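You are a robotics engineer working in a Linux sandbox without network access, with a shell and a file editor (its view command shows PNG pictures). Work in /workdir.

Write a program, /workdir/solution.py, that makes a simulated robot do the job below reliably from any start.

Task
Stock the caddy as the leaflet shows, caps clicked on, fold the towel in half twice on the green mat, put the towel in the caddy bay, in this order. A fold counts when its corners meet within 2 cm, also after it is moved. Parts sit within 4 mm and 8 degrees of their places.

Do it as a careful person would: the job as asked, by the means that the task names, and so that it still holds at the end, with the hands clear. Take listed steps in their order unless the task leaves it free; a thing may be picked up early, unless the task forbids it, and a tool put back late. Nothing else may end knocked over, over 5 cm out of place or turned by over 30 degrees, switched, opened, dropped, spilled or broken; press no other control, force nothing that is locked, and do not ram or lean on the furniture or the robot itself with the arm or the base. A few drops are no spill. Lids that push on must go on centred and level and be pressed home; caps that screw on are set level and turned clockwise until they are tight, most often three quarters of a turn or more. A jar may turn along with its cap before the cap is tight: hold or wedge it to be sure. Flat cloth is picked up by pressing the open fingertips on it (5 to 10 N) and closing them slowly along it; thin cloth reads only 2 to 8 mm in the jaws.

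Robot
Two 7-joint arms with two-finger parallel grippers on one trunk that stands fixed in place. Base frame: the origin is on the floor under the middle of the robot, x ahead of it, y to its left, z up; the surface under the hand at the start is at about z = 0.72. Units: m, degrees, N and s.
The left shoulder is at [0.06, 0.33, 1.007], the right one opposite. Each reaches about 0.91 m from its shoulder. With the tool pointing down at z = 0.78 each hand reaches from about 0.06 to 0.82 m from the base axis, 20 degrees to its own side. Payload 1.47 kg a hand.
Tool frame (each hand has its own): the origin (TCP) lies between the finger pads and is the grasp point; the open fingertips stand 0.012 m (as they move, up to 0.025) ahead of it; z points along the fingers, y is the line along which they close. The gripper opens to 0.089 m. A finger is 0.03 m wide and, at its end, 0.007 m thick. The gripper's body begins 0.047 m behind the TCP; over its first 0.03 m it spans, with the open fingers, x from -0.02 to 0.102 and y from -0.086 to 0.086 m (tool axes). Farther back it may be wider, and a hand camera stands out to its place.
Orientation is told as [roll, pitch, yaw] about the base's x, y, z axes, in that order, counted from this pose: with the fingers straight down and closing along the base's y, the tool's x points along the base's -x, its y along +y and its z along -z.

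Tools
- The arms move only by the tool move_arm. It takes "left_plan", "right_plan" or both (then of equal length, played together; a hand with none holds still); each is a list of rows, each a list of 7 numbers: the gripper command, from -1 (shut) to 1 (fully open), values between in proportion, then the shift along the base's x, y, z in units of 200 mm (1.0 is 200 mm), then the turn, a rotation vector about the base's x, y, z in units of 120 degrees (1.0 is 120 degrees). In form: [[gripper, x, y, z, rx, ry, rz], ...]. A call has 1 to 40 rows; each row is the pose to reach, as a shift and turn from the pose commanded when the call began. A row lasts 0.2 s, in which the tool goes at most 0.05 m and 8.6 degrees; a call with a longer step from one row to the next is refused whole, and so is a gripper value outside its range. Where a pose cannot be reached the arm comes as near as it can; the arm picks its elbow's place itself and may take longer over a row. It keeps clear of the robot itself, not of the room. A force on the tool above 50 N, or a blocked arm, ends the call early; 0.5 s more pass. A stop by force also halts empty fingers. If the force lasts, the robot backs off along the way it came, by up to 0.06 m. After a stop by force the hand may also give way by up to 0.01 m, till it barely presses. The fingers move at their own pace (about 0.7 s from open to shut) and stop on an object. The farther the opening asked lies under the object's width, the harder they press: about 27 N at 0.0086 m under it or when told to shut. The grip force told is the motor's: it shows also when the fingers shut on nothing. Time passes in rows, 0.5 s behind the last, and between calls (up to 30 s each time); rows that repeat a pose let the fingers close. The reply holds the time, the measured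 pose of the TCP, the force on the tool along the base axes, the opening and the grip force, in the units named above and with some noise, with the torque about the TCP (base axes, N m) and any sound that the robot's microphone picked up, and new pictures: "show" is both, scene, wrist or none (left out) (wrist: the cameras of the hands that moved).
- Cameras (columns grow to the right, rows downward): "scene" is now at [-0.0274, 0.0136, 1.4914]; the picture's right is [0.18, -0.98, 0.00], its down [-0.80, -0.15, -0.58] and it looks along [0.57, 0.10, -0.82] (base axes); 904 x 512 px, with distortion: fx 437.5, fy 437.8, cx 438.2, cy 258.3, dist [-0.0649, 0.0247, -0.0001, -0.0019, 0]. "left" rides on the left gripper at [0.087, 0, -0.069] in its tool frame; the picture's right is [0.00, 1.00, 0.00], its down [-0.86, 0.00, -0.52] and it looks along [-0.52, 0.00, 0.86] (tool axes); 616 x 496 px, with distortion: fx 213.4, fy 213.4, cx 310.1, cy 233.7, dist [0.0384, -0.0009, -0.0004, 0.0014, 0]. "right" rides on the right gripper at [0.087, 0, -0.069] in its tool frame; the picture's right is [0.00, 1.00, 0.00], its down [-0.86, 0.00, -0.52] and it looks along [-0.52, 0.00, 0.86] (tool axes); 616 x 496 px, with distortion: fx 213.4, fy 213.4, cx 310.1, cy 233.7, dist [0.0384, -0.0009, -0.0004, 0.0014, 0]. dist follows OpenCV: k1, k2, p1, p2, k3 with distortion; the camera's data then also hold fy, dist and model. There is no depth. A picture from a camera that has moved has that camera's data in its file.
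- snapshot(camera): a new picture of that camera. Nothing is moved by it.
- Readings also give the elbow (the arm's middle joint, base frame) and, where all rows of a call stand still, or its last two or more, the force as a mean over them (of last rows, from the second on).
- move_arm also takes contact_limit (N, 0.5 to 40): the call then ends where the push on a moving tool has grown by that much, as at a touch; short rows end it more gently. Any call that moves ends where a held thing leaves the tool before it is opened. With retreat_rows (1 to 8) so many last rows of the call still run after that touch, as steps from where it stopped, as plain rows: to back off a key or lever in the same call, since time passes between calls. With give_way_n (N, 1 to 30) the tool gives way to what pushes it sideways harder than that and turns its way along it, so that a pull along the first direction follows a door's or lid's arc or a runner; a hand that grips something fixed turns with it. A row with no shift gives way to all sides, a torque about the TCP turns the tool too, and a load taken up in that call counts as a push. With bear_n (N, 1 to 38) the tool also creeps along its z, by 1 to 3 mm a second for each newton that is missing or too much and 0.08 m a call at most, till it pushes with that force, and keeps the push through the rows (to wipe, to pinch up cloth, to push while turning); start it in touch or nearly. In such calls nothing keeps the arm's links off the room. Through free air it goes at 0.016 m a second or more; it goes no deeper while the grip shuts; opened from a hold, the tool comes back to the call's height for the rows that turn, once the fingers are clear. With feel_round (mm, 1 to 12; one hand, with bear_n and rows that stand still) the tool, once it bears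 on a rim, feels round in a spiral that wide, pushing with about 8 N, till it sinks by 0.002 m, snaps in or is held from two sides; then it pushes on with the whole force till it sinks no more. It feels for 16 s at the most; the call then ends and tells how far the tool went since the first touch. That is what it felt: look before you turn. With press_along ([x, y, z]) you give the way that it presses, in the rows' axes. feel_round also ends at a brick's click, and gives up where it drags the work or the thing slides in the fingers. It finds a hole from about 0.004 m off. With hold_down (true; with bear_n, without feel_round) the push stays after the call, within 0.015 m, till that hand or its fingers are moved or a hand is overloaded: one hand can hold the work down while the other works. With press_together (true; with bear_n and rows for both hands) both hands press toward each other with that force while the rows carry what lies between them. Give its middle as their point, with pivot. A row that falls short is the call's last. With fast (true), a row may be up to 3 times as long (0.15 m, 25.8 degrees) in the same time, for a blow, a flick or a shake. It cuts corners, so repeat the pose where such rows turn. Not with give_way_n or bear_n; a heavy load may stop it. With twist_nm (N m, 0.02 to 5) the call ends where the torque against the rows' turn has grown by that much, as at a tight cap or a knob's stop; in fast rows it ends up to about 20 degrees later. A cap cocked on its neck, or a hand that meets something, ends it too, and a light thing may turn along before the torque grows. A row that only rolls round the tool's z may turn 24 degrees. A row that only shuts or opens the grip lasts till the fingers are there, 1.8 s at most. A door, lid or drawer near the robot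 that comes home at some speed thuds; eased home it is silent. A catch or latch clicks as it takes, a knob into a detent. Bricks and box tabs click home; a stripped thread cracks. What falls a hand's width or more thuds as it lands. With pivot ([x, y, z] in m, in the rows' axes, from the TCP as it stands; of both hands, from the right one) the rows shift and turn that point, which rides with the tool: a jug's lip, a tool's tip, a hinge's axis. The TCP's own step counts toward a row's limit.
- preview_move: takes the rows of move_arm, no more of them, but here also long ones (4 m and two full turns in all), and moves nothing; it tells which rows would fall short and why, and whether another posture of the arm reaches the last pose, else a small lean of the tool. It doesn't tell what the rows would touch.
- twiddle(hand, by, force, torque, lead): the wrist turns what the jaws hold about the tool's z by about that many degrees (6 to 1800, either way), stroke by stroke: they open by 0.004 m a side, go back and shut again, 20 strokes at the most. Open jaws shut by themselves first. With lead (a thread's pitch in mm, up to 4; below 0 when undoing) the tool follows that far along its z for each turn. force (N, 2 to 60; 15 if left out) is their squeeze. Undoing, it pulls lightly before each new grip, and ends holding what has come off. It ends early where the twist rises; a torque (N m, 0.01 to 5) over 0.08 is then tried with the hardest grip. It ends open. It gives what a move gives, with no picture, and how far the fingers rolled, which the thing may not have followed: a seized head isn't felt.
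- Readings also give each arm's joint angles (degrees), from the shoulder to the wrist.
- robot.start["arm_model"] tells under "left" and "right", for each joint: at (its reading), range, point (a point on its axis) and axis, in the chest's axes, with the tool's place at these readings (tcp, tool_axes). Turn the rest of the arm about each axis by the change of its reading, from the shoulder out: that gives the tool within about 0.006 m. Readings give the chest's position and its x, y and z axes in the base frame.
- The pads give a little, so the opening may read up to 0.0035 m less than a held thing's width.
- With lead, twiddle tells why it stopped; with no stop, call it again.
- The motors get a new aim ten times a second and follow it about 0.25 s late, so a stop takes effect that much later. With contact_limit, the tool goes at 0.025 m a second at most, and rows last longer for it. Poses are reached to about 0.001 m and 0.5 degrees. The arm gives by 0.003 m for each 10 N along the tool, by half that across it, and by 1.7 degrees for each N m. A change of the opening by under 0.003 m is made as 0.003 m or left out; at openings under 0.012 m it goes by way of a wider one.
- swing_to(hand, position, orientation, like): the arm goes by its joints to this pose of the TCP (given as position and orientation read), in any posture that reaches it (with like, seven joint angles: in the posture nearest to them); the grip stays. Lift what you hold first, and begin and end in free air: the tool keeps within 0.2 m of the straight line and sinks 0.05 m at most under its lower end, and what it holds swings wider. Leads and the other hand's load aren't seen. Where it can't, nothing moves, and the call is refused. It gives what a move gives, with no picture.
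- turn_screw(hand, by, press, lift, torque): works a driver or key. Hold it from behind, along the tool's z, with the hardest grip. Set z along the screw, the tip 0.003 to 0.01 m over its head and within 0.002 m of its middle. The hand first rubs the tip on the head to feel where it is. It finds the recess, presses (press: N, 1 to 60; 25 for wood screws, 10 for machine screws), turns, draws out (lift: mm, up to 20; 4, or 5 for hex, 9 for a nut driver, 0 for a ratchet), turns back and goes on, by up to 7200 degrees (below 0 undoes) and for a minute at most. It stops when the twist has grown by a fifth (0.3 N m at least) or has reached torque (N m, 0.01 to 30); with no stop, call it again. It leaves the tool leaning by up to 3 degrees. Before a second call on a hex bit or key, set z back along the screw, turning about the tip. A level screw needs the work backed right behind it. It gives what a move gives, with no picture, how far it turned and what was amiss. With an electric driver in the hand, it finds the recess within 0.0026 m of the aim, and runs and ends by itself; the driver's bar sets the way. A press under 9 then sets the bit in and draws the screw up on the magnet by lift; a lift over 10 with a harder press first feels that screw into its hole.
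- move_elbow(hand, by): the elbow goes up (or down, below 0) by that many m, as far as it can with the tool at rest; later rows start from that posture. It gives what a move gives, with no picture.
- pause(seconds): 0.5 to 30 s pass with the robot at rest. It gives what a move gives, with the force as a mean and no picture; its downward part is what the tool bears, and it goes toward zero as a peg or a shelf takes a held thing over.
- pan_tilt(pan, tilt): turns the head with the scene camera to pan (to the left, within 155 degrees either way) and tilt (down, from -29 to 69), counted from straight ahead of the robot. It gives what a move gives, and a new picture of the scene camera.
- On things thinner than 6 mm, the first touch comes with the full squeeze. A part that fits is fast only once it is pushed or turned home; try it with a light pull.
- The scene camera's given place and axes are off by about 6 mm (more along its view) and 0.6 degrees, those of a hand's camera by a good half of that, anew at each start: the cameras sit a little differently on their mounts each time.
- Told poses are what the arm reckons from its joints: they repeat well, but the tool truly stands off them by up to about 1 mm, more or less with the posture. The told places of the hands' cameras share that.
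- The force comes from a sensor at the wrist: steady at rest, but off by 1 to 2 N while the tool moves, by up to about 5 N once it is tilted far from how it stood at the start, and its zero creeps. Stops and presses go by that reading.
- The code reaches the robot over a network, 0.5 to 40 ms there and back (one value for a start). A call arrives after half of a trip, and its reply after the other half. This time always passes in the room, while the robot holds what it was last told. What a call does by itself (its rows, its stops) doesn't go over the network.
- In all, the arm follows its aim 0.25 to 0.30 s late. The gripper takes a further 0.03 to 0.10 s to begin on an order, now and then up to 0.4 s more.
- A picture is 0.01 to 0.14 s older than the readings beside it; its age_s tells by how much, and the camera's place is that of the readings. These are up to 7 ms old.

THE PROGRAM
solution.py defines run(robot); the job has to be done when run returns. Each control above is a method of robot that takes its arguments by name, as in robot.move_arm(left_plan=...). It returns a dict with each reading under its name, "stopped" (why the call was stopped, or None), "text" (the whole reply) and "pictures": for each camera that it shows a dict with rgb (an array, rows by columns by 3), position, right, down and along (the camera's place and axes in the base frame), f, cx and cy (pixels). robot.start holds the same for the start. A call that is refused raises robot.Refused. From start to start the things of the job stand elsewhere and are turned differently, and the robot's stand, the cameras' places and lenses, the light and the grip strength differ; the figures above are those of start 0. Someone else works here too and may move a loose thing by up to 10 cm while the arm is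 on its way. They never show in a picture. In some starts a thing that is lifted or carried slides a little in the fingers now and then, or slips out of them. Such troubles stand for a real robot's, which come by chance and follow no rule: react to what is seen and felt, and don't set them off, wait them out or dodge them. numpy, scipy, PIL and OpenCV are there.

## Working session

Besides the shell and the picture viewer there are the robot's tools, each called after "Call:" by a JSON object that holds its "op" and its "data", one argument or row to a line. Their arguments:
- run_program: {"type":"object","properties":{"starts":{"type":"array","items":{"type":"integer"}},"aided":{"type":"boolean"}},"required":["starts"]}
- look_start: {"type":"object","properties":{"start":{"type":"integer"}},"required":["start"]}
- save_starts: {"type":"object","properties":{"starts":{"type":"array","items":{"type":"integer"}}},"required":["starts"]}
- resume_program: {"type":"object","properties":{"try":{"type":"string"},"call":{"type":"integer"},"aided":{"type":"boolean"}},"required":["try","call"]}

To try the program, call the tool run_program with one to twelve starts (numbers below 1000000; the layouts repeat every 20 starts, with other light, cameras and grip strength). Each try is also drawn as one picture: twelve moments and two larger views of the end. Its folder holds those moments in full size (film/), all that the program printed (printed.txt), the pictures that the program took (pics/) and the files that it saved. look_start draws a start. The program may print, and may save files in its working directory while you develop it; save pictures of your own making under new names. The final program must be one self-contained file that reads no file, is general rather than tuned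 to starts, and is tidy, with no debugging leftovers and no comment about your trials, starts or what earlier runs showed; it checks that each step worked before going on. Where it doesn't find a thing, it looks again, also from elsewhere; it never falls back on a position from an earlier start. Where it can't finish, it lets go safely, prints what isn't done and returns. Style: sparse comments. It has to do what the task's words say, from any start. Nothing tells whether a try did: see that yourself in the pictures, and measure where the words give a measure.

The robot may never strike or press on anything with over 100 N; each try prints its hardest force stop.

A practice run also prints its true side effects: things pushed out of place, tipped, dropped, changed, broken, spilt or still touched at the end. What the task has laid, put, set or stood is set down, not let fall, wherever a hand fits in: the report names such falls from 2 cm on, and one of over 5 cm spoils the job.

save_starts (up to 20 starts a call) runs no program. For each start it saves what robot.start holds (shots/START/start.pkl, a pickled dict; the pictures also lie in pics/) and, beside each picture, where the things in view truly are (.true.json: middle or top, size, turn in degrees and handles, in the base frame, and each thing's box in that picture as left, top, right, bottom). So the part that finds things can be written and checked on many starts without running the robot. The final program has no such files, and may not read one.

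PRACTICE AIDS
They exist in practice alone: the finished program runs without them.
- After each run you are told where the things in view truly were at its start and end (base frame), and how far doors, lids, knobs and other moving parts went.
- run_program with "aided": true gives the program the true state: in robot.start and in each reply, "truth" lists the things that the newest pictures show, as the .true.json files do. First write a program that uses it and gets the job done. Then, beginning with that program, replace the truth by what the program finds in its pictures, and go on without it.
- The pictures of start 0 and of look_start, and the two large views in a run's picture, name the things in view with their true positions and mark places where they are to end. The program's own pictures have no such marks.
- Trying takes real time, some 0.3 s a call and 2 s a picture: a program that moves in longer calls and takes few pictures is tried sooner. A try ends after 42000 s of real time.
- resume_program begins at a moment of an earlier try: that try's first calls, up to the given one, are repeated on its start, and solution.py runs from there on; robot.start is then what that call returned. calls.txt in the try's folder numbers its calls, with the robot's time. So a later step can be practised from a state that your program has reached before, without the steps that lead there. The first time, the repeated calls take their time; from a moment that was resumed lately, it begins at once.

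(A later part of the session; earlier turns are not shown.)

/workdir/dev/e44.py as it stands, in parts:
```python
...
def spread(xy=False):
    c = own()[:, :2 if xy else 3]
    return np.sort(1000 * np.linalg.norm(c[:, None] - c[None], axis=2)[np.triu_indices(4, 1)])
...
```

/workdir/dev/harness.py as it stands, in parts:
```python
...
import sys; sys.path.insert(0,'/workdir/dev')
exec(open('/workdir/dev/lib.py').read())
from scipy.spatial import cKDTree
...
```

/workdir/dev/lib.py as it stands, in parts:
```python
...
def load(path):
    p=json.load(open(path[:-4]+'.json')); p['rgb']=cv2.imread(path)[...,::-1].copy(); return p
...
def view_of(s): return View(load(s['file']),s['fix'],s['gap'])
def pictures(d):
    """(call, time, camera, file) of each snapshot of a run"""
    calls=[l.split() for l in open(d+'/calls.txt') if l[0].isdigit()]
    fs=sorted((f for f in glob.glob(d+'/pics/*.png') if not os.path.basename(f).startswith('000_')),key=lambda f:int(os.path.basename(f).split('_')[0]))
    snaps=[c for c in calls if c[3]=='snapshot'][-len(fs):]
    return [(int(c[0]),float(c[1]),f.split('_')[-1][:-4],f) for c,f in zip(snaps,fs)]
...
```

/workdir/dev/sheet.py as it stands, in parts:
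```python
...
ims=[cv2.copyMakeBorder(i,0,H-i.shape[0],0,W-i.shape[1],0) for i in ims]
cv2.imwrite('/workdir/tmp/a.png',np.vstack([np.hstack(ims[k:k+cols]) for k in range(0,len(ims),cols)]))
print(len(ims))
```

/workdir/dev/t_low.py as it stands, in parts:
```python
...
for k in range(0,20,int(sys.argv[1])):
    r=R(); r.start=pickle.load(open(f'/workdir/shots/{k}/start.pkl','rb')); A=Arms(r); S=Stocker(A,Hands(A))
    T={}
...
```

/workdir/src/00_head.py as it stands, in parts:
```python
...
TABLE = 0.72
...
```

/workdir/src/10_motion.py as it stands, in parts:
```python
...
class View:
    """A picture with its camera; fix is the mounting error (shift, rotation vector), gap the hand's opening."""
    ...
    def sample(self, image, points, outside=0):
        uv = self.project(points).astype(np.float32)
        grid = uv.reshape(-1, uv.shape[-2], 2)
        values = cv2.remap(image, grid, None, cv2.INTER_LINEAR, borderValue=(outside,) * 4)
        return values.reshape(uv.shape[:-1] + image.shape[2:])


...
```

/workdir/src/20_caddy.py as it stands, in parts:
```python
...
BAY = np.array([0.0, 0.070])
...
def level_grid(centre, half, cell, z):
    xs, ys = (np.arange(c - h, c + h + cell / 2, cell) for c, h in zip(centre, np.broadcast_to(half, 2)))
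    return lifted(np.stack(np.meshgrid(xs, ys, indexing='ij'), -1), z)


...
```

```bash
cd /workdir
for s in 303 305 312 314 315 319; do echo "== $s"; grep -E "PLY|IN BAY|gathered|hang|released|MISSED|force" runs/051_start$s/log.txt | sed -E "s/'//g; s/   PLY //; s/, /,/g" | cut -c1-175 | head -34; done; grep -h GRIP runs/051_start30[0-3]/log.txt | head -6
```

```text
== 303
MISSED 558.7 the towel is not where it was
MISSED 806.6 the fingers caught no cloth
before    a [-22,-25,0,-22] b [2,-3,-6,-6] z [1,3,1,18] max 28 top 24 {corner: [0,0],top: [-36,0]}
a 0       a [-21,-25,-18,-24] b [1,-3,-7,-4] z [2,3,1,21] max 21 top 23 {z: -1.0,f: [0.7,3.1],tilt: 0,in: [-22,-25,-18,-24]}
b 0       a [-21,-24,-13,-22] b [-11,-8,-10,-6] z [1,2,1,15] max 17 top 24 {z: -0.8,f: [0.7,2.6],tilt: 0,in: [-12,-16,-19,-19]}
pat       a [-22,-24,-3,-23] b [-9,-7,-9,-5] z [1,2,1,7] max 21 top 23 
   gathered 955.0 [5,13,17,26,26,38] z [13,11,6,35] [0.0049,0.0065] {length: 0.171}
   hang 962.7 [6,11,14,33,35,43] z [151,145,151,165] [0.0034,0.0053] {drop: 0.128}
   released 970.5 [4,19,20,21,22,25] z [6,6,4,11] [0.0452,0.0452] {}
IN BAY right
before    a [-23,-26,-5,-24] b [-20,-17,-10,1] z [2,2,1,6] max 22 top 25 {corner: [0,0],top: [-26,0]}
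a 0       a [-24,-27,-13,-29] b [-20,-17,-9,1] z [3,3,1,14] max 24 top 25 {z: -0.5,f: [0.3,2.6],tilt: 0,in: [-25,-28,-22,-31]}
pat       a [-23,-26,-7,-27] b [-19,-17,-8,2] z [2,3,1,4] max 22 top 25 
before    a [2,-2,18,-1] b [-20,-16,-9,2] z [2,2,1,12] max 24 top 25 {corner: [23,2],top: [-4,2]}
a 30      a [-4,-7,9,-10] b [-17,-14,-8,2] z [4,4,1,15] max 25 top 25 {z: 2.1,f: [0.1,2.6],tilt: 25,in: [-29,-33,-22,-37]}
pat       a [-3,-7,9,-10] b [-17,-14,-6,2] z [3,3,1,5] max 21 top 26 
before    a [20,16,34,15] b [-19,-15,-8,2] z [3,3,1,9] max 22 top 26 {corner: [38,2],top: [11,2]}
a yoke    a [19,17,30,12] b [-17,-12,-7,2] z [3,3,1,7] max 21 top 26 {z: 4.2,f: [-0.1,0.1],tilt: 11,in: [-23,-24,-20,-29]}
pat       a [19,17,34,12] b [-17,-12,-6,2] z [3,3,1,8] max 24 top 26 
before    a [43,40,59,38] b [-18,-14,-9,1] z [3,3,1,9] max 24 top 26 {corner: [60,2],top: [35,2]}
a 15      a [37,35,52,31] b [-15,-10,-4,5] z [3,3,1,9] max 24 top 26 {z: 31.6,f: [2.8,0.1],tilt: 15,in: [-23,-25,-8,-29]}
pat       a [36,35,52,31] b [-14,-9,-4,5] z [3,3,1,8] max 24 top 26 
before    a [22,19,35,17] b [-11,-7,0,6] z [3,3,1,12] max 22 top 26 {corner: [39,7],top: [11,7]}
a 0       a [16,13,30,12] b [-7,-2,4,9] z [3,3,1,12] max 22 top 26 {z: 29.7,f: [2.2,-0.1],tilt: 0,in: [-23,-26,-9,-27]}
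pat       a [16,13,30,13] b [-6,-2,5,9] z [2,3,1,12] max 21 top 26 
before    a [40,37,50,39] b [-8,-4,5,10] z [3,3,2,12] max 20 top 26 {corner: [53,12],top: [32,12]}
a 30      a [18,15,24,14] b [-7,-4,5,11] z [3,3,3,13] max 21 top 26 {z: 29.0,f: [2.5,5.9],tilt: 30,in: [-37,-40,-30,-41]}
   !! 1108.9 [stopped in row 2 (right hand): the force on the tool passed its limit at 50 N (the readings are from after the stop); the commanded pose is now the measured one]
MISSED 1108.9 a hand did not get there
IN BAY left
before    a [-9,-12,-2,-13] b [-20,-17,-7,-2] z [3,3,3,13] max 21 top 26 {corner: [0,0],top: [-6,0]}
a 0       a [-31,-34,-25,-36] b [-23,-19,-9,-4] z [3,3,3,12] max 21 top 26 {z: 28.3,f: [2.4,4.5],tilt: 0,in: [-31,-34,-25,-36]}
pat       a [-31,-34,-25,-36] b [-23,-19,-10,-5] z [3,3,3,12] max 20 top 26 
before    a [-9,-11,-9,-10] b [-24,-20,-13,-6] z [1,2,1,14] max 22 top 24 {corner: [-7,-4],top: [-16,-4]}
== 305
before    a [-30,-34,-10,-4] b [-16,2,-12,-13] z [1,1,1,23] max 40 top 24 {corner: [0,0],top: [0,-14]}
a 30      a [-38,-35,-21,-9] b [-25,2,-10,-11] z [1,1,1,14] max 35 top 24 {z: 2.2,f: [0.9,3.0],tilt: 30,in: [-38,-36,-30,-25]}
b 30      a [-32,-40,-16,-4] b [-21,-3,-14,-18] z [1,3,1,11] max 39 top 24 {z: 2.3,f: [1.5,3.3],tilt: 30,in: [-28,-15,-20,-27]}
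pat       a [-32,-43,-16,-1] b [-19,-1,-14,-15] z [1,1,1,10] max 45 top 24 
   gathered 650.7 [9,28,33,39,43,44] z [1,25,2,37] [0.0071,0.0076] {length: 0.164}
   hang 658.7 [7,21,29,33,39,40] z [148,160,145,180] [0.006,0.0053] {drop: 0.136}
   released 666.2 [10,22,25,26,28,32] z [4,9,4,27] [0.0455,0.0453] {}
IN BAY right
before    a [-23,-24,-14,0] b [-22,1,-18,-10] z [1,1,1,14] max 29 top 24 {corner: [0,0],top: [0,-5]}
a yoke    a [-33,-37,-24,-18] b [-19,3,-12,-1] z [1,1,1,18] max 28 top 24 {z: 3.3,f: [-0.1,1.9],tilt: 11,in: [-36,-40,-27,-33]}
pat       a [-34,-37,-24,-16] b [-18,4,-12,-1] z [1,1,1,16] max 28 top 24 
before    a [-10,-13,0,7] b [-17,5,-13,-3] z [1,1,1,20] max 29 top 24 {corner: [11,5],top: [11,-4]}
a 30      a [-19,-22,-10,-5] b [-16,7,-12,-2] z [1,1,1,9] max 23 top 24 {z: 2.0,f: [0.4,1.9],tilt: 13,in: [-32,-33,-25,-25]}
pat       a [-19,-22,-9,-1] b [-15,7,-11,-2] z [1,1,1,12] max 25 top 24 
before    a [5,3,15,24] b [-16,6,-13,-3] z [1,1,1,20] max 30 top 24 {corner: [26,5],top: [26,-5]}
a 15      a [-3,-6,6,12] b [-15,8,-12,-2] z [1,1,1,8] max 23 top 24 {z: 0.3,f: [0.1,1.7],tilt: 12,in: [-31,-35,-23,-23]}
pat       a [-3,-6,7,16] b [-15,8,-12,-2] z [1,1,1,13] max 27 top 24 
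before    a [20,18,30,40] b [-16,7,-12,-3] z [1,1,1,19] max 30 top 24 {corner: [41,6],top: [41,-5]}
a 0       a [19,17,29,39] b [-15,7,-11,-2] z [1,1,1,19] max 30 top 24 {z: 22.4,f: [1.0,-0.2],tilt: 0,in: [-22,-24,-12,-2]}
pat       a [19,17,29,39] b [-15,7,-12,-3] z [1,1,1,18] max 30 top 24 
before    a [4,1,14,24] b [-12,10,-9,0] z [1,1,1,18] max 30 top 24 {corner: [24,8],top: [24,-2]}
a yoke    a [2,-1,12,25] b [-11,11,-8,1] z [1,1,1,18] max 33 top 24 {z: 3.6,f: [-0.2,1.8],tilt: 11,in: [-24,-28,-14,-13]}
pat       a [2,-1,12,25] b [-10,11,-8,1] z [1,1,1,17] max 32 top 24 
before    a [26,24,36,49] b [-12,10,-9,-1] z [1,1,1,19] max 33 top 24 {corner: [52,-1],top: [51,-4]}
a 30      a [24,22,35,48] b [-11,11,-8,0] z [1,1,1,19] max 34 top 24 {z: 30.4,f: [1.2,-0.1],tilt: 20,in: [-28,-30,-17,-4]}
pat       a [24,22,35,48] b [-11,11,-8,0] z [1,1,1,18] max 33 top 24 
== 312
before    a [0,0,-1,-6] b [-11,-13,-2,-1] z [1,4,12,15] max 18 top 19 {corner: [0,0],top: [-9,0]}
a yoke    a [-13,-11,-7,-11] b [-12,-12,1,1] z [1,2,11,14] max 18 top 19 {z: 3.6,f: [0.5,2.4],tilt: 11,in: [-19,-20,-18,-21]}
b yoke    a [-12,-10,-7,-8] b [-11,-11,-3,-2] z [1,2,13,14] max 16 top 20 {z: 3.7,f: [0.3,1.9],tilt: 11,in: [-12,-13,-11,-11]}
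pat       a [-12,-10,-6,-8] b [-11,-11,-2,-2] z [1,2,12,14] max 16 top 20 
   gathered 673.3 [5,14,39,43,45,49] z [4,8,47,51] [0.0101,0.0049] {length: 0.192}
MISSED 690.0 the fingers did not get all layers
before    a [-14,-18,1,-3] b [-18,-12,-7,-2] z [1,8,13,19] max 26 top 24 {corner: [0,0],top: [0,0]}
a 30      a [-15,-19,-3,-6] b [-11,-10,-5,-1] z [2,11,11,15] max 18 top 24 {z: 1.3,f: [0.3,2.4],tilt: 30,in: [-31,-38,-24,-31]}
b 30      a [-5,-10,4,0] b [-16,-16,-9,-5] z [1,2,7,7] max 16 top 24 {z: 1.4,f: [0.7,2.4],tilt: 30,in: [-18,-23,-18,-14]}
pat       a [-4,-9,4,0] b [-16,-14,-7,-1] z [1,2,9,11] max 18 top 24 
   gathered 744.3 [6,10,15,26,29,34] z [7,13,17,39] [0.0084,0.0077] {length: 0.195}
   hang 752.1 [10,11,19,28,30,38] z [148,158,171,176] [0.0073,0.0049] {drop: 0.132}
   released 760.5 [8,13,15,19,26,32] z [4,10,4,4] [0.0451,0.0448] {}
IN BAY right
before    a [-30,-15,-1,-5] b [-31,-21,-17,-2] z [1,1,1,1] max 38 top 36 {corner: [0,0],top: [0,0]}
a 30      a [-36,-22,-12,-15] b [-30,-19,-13,1] z [1,3,1,1] max 37 top 36 {z: 1.4,f: [0.7,2.4],tilt: 21,in: [-37,-33,-24,-29]}
pat       a [-33,-17,-9,-9] b [-32,-18,-9,2] z [1,1,2,1] max 41 top 35 
before    a [-10,8,18,20] b [-34,-23,-13,-4] z [1,1,1,1] max 43 top 34 {corner: [23,-2],top: [23,-2]}
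a yoke    a [-18,2,7,7] b [-32,-22,-11,-2] z [1,1,1,1] max 39 top 36 {z: 3.2,f: [1.2,3.2],tilt: 11,in: [-41,-28,-21,-24]}
pat       a [-18,2,8,9] b [-31,-21,-10,-1] z [1,1,1,1] max 40 top 35 
before    a [4,29,36,38] b [-32,-25,-14,-6] z [1,1,1,1] max 43 top 33 {corner: [39,-5],top: [39,-5]}
a 0       a [2,27,34,36] b [-31,-24,-14,-5] z [1,1,1,1] max 43 top 33 {z: 22.3,f: [1.7,0.6],tilt: 0,in: [-37,-13,-5,-3]}
pat       a [3,29,36,38] b [-31,-25,-13,-6] z [1,1,1,1] max 43 top 33 
before    a [25,52,60,61] b [-32,-27,-16,-8] z [1,1,1,1] max 43 top 32 {corner: [62,-5],top: [59,-5]}
a 15      a [4,30,36,35] b [-33,-26,-14,-6] z [1,1,1,1] max 41 top 33 {z: 25.0,f: [1.7,3.7],tilt: 15,in: [-57,-32,-26,-26]}
pat       a [0,26,32,31] b [-31,-23,-12,-4] z [1,1,1,1] max 41 top 33 
before    a [-13,13,20,22] b [-29,-21,-10,-2] z [1,1,1,1] max 44 top 32 {corner: [24,-2],top: [24,-2]}
a 30      a [-18,8,14,16] b [-27,-18,-6,1] z [1,1,1,1] max 44 top 32 {z: 31.8,f: [2.1,0.3],tilt: 27,in: [-42,-16,-10,-9]}
pat       a [-18,8,15,18] b [-27,-18,-5,1] z [1,1,1,1] max 45 top 32 
before    a [-3,20,26,26] b [-27,-18,-6,-2] z [1,1,4,13] max 40 top 32 {corner: [29,-1],top: [26,-1]}
a yoke    a [-27,-3,1,0] b [-27,-16,-4,1] z [1,1,5,15] max 41 top 32 {z: 0.7,f: [2.3,3.1],tilt: 11,in: [-57,-33,-28,-29]}
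   !! 904.7 [stopped in row 2 (right hand): the force on the tool passed its limit at 50 N (the readings are from after the stop); the commanded pose is now the measured one] 
MISSED 904.7 a hand did not get there
IN BAY right
== 314
MISSED the green cap slipped out
MISSED 854.1 the towel was moved
before    a [-1,0,-3,-12] b [0,-3,-4,0] z [1,2,17,19] max 21 top 19 {corner: [0,0],top: [-7,0]}
a yoke    a [-9,-2,-5,-15] b [-3,-3,-8,-3] z [1,12,26,29] max 29 top 29 {z: 3.8,f: [0.0,2.4],tilt: 11,in: [-18,-18,-19,-26]}
b yoke    a [-8,-1,-2,-11] b [-8,-5,-10,-7] z [1,11,24,27] max 26 top 27 {z: 3.8,f: [0.6,2.2],tilt: 11,in: [-12,-9,-14,-12]}
pat       a [-5,0,-1,-10] b [-7,-5,-6,-4] z [2,4,16,19] max 18 top 19 
   gathered 963.1 [8,13,18,27,28,38] z [8,20,24,44] [0.007,0.0067] {length: 0.175}
   hang 970.1 [8,11,17,22,23,30] z [140,145,156,154] [0.0067,0.0051] {drop: 0.096}
   released 979.5 [7,9,12,17,18,26] z [4,8,4,15] [0.0448,0.0451] {}
IN BAY right
before    a [-15,-11,0,-9] b [-24,-12,-10,1] z [1,2,1,1] max 26 top 32 {corner: [0,0],top: [-6,-1]}
a 0       a [-17,-13,-4,-11] b [-24,-11,-10,4] z [1,4,1,6] max 29 top 32 {z: -1.0,f: [0.8,3.1],tilt: 0,in: [-22,-25,-23,-29]}
pat       a [-17,-14,-3,-11] b [-22,-9,-7,6] z [1,2,1,1] max 29 top 32 
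before    a [6,11,21,14] b [-23,-10,-8,6] z [1,2,2,1] max 29 top 31 {corner: [22,5],top: [17,-2]}
a 15      a [2,6,17,9] b [-23,-9,-8,5] z [1,2,2,1] max 29 top 31 {z: 27.2,f: [0.2,0.2],tilt: 15,in: [-20,-15,-4,-13]}
pat       a [2,6,17,9] b [-22,-9,-7,6] z [1,1,1,1] max 29 top 31 
before    a [24,29,33,33] b [-23,-9,-6,7] z [1,3,1,9] max 32 top 31 {corner: [36,6],top: [32,6]}
a yoke    a [3,5,11,9] b [-22,-8,-6,7] z [1,1,5,5] max 30 top 31 {z: 1.7,f: [1.6,3.5],tilt: 11,in: [-35,-31,-25,-32]}
pat       a [1,3,9,7] b [-22,-8,-6,7] z [1,1,5,5] max 30 top 31 
before    a [21,25,31,30] b [-24,-9,-7,5] z [1,1,2,6] max 31 top 31 {corner: [31,5],top: [27,-1]}
a 30      a [5,7,14,13] b [-23,-8,-4,8] z [1,1,2,6] max 32 top 31 {z: 32.3,f: [4.8,2.3],tilt: 28,in: [-26,-24,-17,-20]}
pat       a [5,7,15,12] b [-23,-8,-5,7] z [1,1,2,3] max 31 top 31 
before    a [-10,-9,0,-6] b [-19,-4,-1,12] z [1,1,1,2] max 31 top 31 {corner: [2,10],top: [-3,-1]}
a 0       a [-17,-16,-7,-14] b [-18,-3,0,12] z [1,1,1,2] max 30 top 31 {z: 30.1,f: [4.7,0.2],tilt: 0,in: [-19,-18,-9,-15]}
pat       a [-18,-16,-8,-13] b [-18,-2,0,12] z [1,1,1,3] max 31 top 31 
before    a [-1,0,7,3] b [-18,-1,1,14] z [1,1,4,10] max 34 top 31 {corner: [10,13],top: [3,9]}
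a 15      a [-25,-26,-20,-26] b [-16,1,3,16] z [1,1,4,12] max 34 top 32 {z: 25.5,f: [3.7,5.4],tilt: 15,in: [-35,-36,-31,-37]}
pat       a [-29,-30,-25,-31] b [-16,1,5,16] z [1,1,4,12] max 34 top 32 
== 315
MISSED the green cap is not where it was
before    a [-17,-14,2,-17] b [-1,-4,-8,1] z [1,2,6,17] max 24 top 20 {corner: [0,0],top: [-13,0]}
a 0       a [-22,-17,1,-19] b [-2,-4,-6,1] z [1,1,3,16] max 25 top 20 {z: -0.5,f: [0.5,3.4],tilt: 0,in: [-33,-31,-17,-26]}
b 0       a [-19,-14,4,-18] b [-7,-8,-11,-5] z [1,1,1,11] max 25 top 20 {z: -0.6,f: [0.5,2.2],tilt: 0,in: [-11,-13,-16,-15]}
pat       a [-19,-13,4,-14] b [-7,-7,-11,-3] z [1,2,1,11] max 23 top 19 
   gathered 735.3 [13,14,26,35,36,42] z [1,10,15,42] [0.008,0.0048] {length: 0.183}
   hang 743.0 [16,19,31,34,43,56] z [142,159,175,192] [0.0068,0.0044] {drop: 0.118}
   released 749.7 [2,12,13,14,15,17] z [4,5,4,13] [0.0448,0.0444] {}
IN BAY left
before    a [-14,-12,1,-1] b [-7,-6,-8,-2] z [1,2,1,8] max 16 top 26 {corner: [0,0],top: [0,0]}
a 0       a [-27,-25,-12,-14] b [-4,-3,-6,1] z [1,2,1,8] max 16 top 26 {z: -0.7,f: [0.8,2.6],tilt: 0,in: [-32,-30,-20,-25]}
pat       a [-26,-23,-11,-12] b [-4,-3,-6,1] z [1,2,1,4] max 16 top 26 
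before    a [-2,1,14,12] b [-5,-3,-7,1] z [1,2,3,7] max 17 top 25 {corner: [14,2],top: [14,2]}
a yoke    a [-14,-11,2,-2] b [-2,0,-2,5] z [1,2,2,7] max 16 top 24 {z: 3.7,f: [0.4,2.8],tilt: 11,in: [-36,-32,-21,-26]}
pat       a [-14,-11,2,-1] b [-2,-1,-2,5] z [1,2,2,5] max 16 top 24 
before    a [10,13,26,22] b [-3,-2,-4,3] z [1,2,2,6] max 16 top 24 {corner: [26,4],top: [26,4]}
a 15      a [-4,-1,11,6] b [-1,1,-3,6] z [1,2,1,5] max 15 top 23 {z: 0.4,f: [0.4,2.3],tilt: 15,in: [-35,-32,-21,-25]}
pat       a [-3,0,12,8] b [-1,1,-3,4] z [1,2,1,4] max 15 top 23 
before    a [21,24,36,32] b [-3,-1,-5,4] z [1,2,2,5] max 15 top 24 {corner: [36,3],top: [33,3]}
a 30      a [6,8,20,14] b [0,1,0,6] z [1,2,1,5] max 14 top 23 {z: 1.9,f: [0.5,1.4],tilt: 22,in: [-36,-34,-23,-31]}
pat       a [7,9,21,16] b [0,1,-1,6] z [1,2,1,4] max 14 top 23 
before    a [-7,-5,8,1] b [2,4,3,10] z [1,2,2,6] max 15 top 23 {corner: [9,9],top: [3,9]}
a 0       a [-9,-8,5,-2] b [4,6,5,11] z [1,2,1,6] max 14 top 23 {z: -0.8,f: [0.5,2.2],tilt: 0,in: [-25,-24,-13,-19]}
pat       a [-8,-6,7,0] b [3,6,5,11] z [1,2,2,6] max 15 top 23 
before    a [15,17,30,23] b [3,5,4,11] z [1,2,2,6] max 15 top 23 {corner: [31,10],top: [26,10]}
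a yoke    a [2,3,16,7] b [6,9,7,15] z [1,2,3,6] max 14 top 23 {z: 3.5,f: [0.3,2.8],tilt: 11,in: [-34,-33,-21,-31]}
pat       a [3,4,17,8] b [6,8,7,15] z [1,2,3,5] max 14 top 23 
== 319
MISSED the can slipped out
before    a [-7,-6,0,-5] b [-3,-4,-1,-1] z [1,2,15,14] max 15 top 19 {corner: [0,0],top: [-9,0]}
a 15      a [-13,-14,-13,-19] b [-2,-2,-1,2] z [1,3,11,12] max 13 top 19 {z: 0.4,f: [0.7,3.3],tilt: 15,in: [-19,-20,-21,-29]}
b 15      a [-11,-9,-8,-13] b [-7,-6,-4,0] z [1,2,11,13] max 15 top 18 {z: 0.3,f: [0.7,2.7],tilt: 15,in: [-13,-14,-16,-14]}
pat       a [-11,-9,-9,-13] b [-7,-6,-3,2] z [1,2,12,11] max 14 top 17 
   gathered 673.7 [5,19,22,26,37,42] z [8,13,26,50] [0.0072,0.0065] {length: 0.18}
   hang 681.4 [4,20,24,25,44,48] z [151,155,175,199] [0.0065,0.0059] {drop: 0.124}
   released 689.5 [4,15,20,21,25,28] z [7,11,15,26] [0.0452,0.0448] {}
IN BAY right
before    a [-18,-22,0,-5] b [-11,-9,-14,-2] z [1,4,4,3] max 22 top 21 {corner: [0,0],top: [0,0]}
a 30      a [-29,-32,-13,-17] b [-11,-9,-12,1] z [1,5,3,4] max 20 top 21 {z: 1.1,f: [1.6,2.9],tilt: 26,in: [-37,-39,-23,-37]}
pat       a [-26,-31,-11,-15] b [-10,-9,-10,2] z [1,3,5,1] max 20 top 21 
before    a [0,-7,14,13] b [-14,-10,-12,-2] z [1,2,5,1] max 22 top 20 {corner: [17,0],top: [17,0]}
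a 15      a [-6,-13,7,7] b [-12,-8,-10,-1] z [1,3,4,1] max 21 top 20 {z: 0.2,f: [0.4,2.6],tilt: 15,in: [-33,-36,-22,-30]}
pat       a [-6,-12,9,8] b [-12,-8,-8,0] z [1,3,4,2] max 22 top 20 
before    a [20,13,34,35] b [-15,-10,-11,-3] z [1,3,5,3] max 23 top 20 {corner: [37,0],top: [33,-4]}
a yoke    a [17,10,32,33] b [-14,-9,-10,-2] z [1,3,5,3] max 24 top 20 {z: 27.9,f: [1.2,-1.0],tilt: 11,in: [-21,-27,-5,-4]}
pat       a [18,11,33,33] b [-15,-9,-10,-2] z [1,3,3,2] max 23 top 20 
before    a [41,34,50,49] b [-16,-9,-12,-3] z [1,2,17,19] max 24 top 21 {corner: [53,0],top: [48,0]}
a 0       a [22,14,27,26] b [-16,-10,-11,-2] z [1,2,18,19] max 23 top 20 {z: 21.9,f: [1.1,2.8],tilt: 0,in: [-31,-39,-26,-27]}
pat       a [18,10,23,22] b [-13,-7,-8,0] z [1,2,18,19] max 22 top 20 
before    a [4,-5,17,16] b [-10,-3,-2,4] z [1,3,5,4] max 22 top 21 {corner: [17,5],top: [13,5]}
a 30      a [-2,-11,11,10] b [-7,-1,1,7] z [1,3,5,4] max 22 top 21 {z: 31.9,f: [4.9,1.0],tilt: 30,in: [-19,-28,-6,-7]}
pat       a [-1,-10,12,11] b [-7,0,2,8] z [1,2,5,4] max 23 top 21 
before    a [18,13,18,17] b [-9,-1,-10,5] z [1,5,29,33] max 35 top 33 {corner: [19,8],top: [6,8]}
a 15      a [-8,-14,-9,-11] b [-8,-1,-9,5] z [1,6,29,33] max 35 top 33 {z: 30.5,f: [4.9,5.6],tilt: 15,in: [-26,-32,-27,-29]}
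pat       a [-13,-20,-14,-16] b [-5,3,-6,9] z [1,5,28,31] max 33 top 31 
   GRIP pot 0.05 (27.5, 0.0492) 27.6 0.0492
   GRIP can 0.052 (22.6, 0.0521) 22.6 0.0521
   GRIP pot 0.05 (27.3, 0.0491) 27.0 0.0491
   GRIP can 0.052 (27.8, 0.0517) 27.6 0.0517
   GRIP pot 0.05 (27.7, 0.0502) 27.2 0.0502
   GRIP can 0.052 (22.0, 0.0513) 22.2 0.0513
```

```bash
cd /workdir
cd dev && cat lib.py | head -60; cat > t60.py <<'EOF'
exec(open('/workdir/dev/lib.py').read())
ims=[]
for k in (0,2,6,9,10,14,17,19):
    S=pickle.load(open(f'/workdir/shots/{k}/start.pkl','rb')); v=View(S['pictures']['scene'])
    g=level_grid((0.6,0.2),(0.5,0.75),0.004,TABLE); im=v.sample(v.rgb,g)[::-1,::-1].copy()
    for x in (0.2,0.4,0.6,0.8,1.0): cv2.putText(im,str(x),(2,int((1.1-x)/0.004)+4),0,0.35,(255,0,0),1)
    for y in (-0.4,0,0.4,0.8): cv2.putText(im,str(y),(int((0.95-y)/0.004)-8,245),0,0.35,(255,0,0),1)
    cv2.putText(im,str(k),(340,20),0,0.6,(255,255,255),2); ims.append(im)
im=np.vstack([np.hstack(ims[i:i+4]) for i in (0,4)]); cv2.imwrite('/workdir/tmp/a.png',im[...,::-1])
EOF
python3 t60.py; grep -h "press" ../runs/051_start315/log.txt | cut -c1-120 | sed -n 1,22p
```

```text
import glob,pickle,json,sys,os,time,re
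for _f in sorted(glob.glob('/workdir/src/[0-8]*.py')): exec(compile(open(_f).read(),_f,'exec'))
def save(n,im): cv2.imwrite('/workdir/tmp/'+n+'.png',np.ascontiguousarray(im[...,::-1]) if im.ndim==3 else im)
def tile(ims,cols):
    H=max(i.shape[0] for i in ims);W=max(i.shape[1] for i in ims)
    ims=[cv2.copyMakeBorder(i,0,H-i.shape[0],0,W-i.shape[1],0) for i in ims]
    while len(ims)%cols: ims.append(ims[0]*0)
    return np.vstack([np.hstack(ims[k:k+cols]) for k in range(0,len(ims),cols)])
def load(path):
    p=json.load(open(path[:-4]+'.json')); p['rgb']=cv2.imread(path)[...,::-1].copy(); return p
def runs(prefix): return sorted(glob.glob(f'/workdir/runs/{prefix}_start*'),key=lambda d:int(d.split('start')[-1]))
NAMES={'air duster can':'can','wipes pot':'pot','blue spray bottle':'blue bottle','green spray bottle':'green bottle','swab tube':'swab tube','keyboard brush':'brush','label remover bottle':'remover','blue spray cap':'blue cap','green spray cap':'green cap','red spray cap':'red cap','teal pot lid':'lid'}
def shots(d):
    S=pickle.load(open(d+'/shots.pkl','rb')); P=[f for f in sorted(glob.glob(d+'/pics/*.png')) if not os.path.basename(f).startswith('000_')]
    for s,f in zip(S,P): s['file']=f; s['T']={NAMES.get(n,n):t for n,t in s['truth'].items()}
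    return S
def view_of(s): return View(load(s['file']),s['fix'],s['gap'])
def pictures(d):
    """(call, time, camera, file) of each snapshot of a run"""
    calls=[l.split() for l in open(d+'/calls.txt') if l[0].isdigit()]
    fs=sorted((f for f in glob.glob(d+'/pics/*.png') if not os.path.basename(f).startswith('000_')),key=lambda f:int(os.path.basename(f).split('_')[0]))
    snaps=[c for c in calls if c[3]=='snapshot'][-len(fs):]
    return [(int(c[0]),float(c[1]),f.split('_')[-1][:-4],f) for c,f in zip(snaps,fs)]
def events(d):
    E=pickle.load(open(d+'/events.pkl','rb')); S=pickle.load(open(d+'/shots.pkl','rb')); P=pictures(d)[-len(S):]
    for s,p in zip(S,P): s['file']=p[3]; s['call']=p[0]
    return E,S
def ortho(s,c,half,cell,z=MAT+.003,ax=0,text='',dots=True):
    v=view_of(s); c=np.array(c[:2]); g=lifted(c+level_grid((0,0),half,cell,0)[...,:2]@turn2(ax).T,z)[::-1,::-1]
    im=v.sample(v.rgb,g).copy(); t=s['truth'].get('towel')
    def px(q):
        u=(v.on_level(v.project(q),z)[:2]-c)@turn2(ax); return int((half-u[1])/cell),int((half-u[0])/cell)
    if t and dots:
        for q,col in zip(np.array(t['own_corners']),[(255,0,0),(0,0,255),(255,0,255),(0,0,0)]): cv2.circle(im,px(q),2,col,-1)
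    cv2.putText(im,text,(2,12),0,.42,(255,255,255),1); ortho.px=px
    return im
   press 547.1 {'left': (np.float64(-4.8), [-0.7, 0.1, 4.8]), 'right': (np.float64(-4.8), [0.3, -0.9, 3.5])}
   press 554.7 {'left': (np.float64(-2.4), [-0.5, 0.1, 3.3]), 'right': (np.float64(-2.4), [-0.3, -0.3, 4.9])}
   press 618.2 {'left': (np.float64(1.1), [-0.2, 2.3, 4.6]), 'right': (np.float64(1.3), [-2.4, -1.5, 5.5])}
   press 628.1 {'left': (np.float64(1.1), [1.3, -1.6, 4.6]), 'right': (np.float64(1.3), [0.4, -1.7, 5.2])}
   press 672.5 {'left': (np.float64(-1.4), [-7.1, -1.6, 19.0]), 'right': (np.float64(-3.9), [-2.8, -8.7, 17.4])}
   press 712.5 {'left': (np.float64(-0.5), [-4.1, -0.7, 9.0])}
   press 754.6 {'left': (np.float64(-7.2), [-0.5, 0.2, 5.9]), 'right': (np.float64(-7.7), [-1.9, -1.1, 9.3])}
   press 785.1 {'left': (np.float64(-0.3), [-1.6, 0.3, 7.3])}
   press 792.3 {'left': (np.float64(-0.2), [0.7, 0.4, 4.6])}
   press 806.8 {'left': (np.float64(-0.6), [-1.7, 1.7, 8.0])}
   press 813.9 {'left': (np.float64(-0.1), [0.9, 0.5, 5.0])}
   press 828.9 {'left': (np.float64(-0.6), [-1.3, 0.7, 7.9])}
   press 836.3 {'left': (np.float64(-0.2), [0.8, 0.5, 4.9])}
   press 851.5 {'left': (np.float64(-0.6), [-1.2, 1.8, 8.2])}
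   press 858.8 {'left': (np.float64(-0.4), [-2.0, 0.3, 5.7])}
   press 873.4 {'left': (np.float64(-0.4), [-1.9, 1.6, 7.6])}
   press 880.7 {'left': (np.float64(-0.1), [0.9, 0.9, 4.8])}
   press 895.3 {'left': (np.float64(-0.6), [-1.5, 1.4, 7.8])}
```

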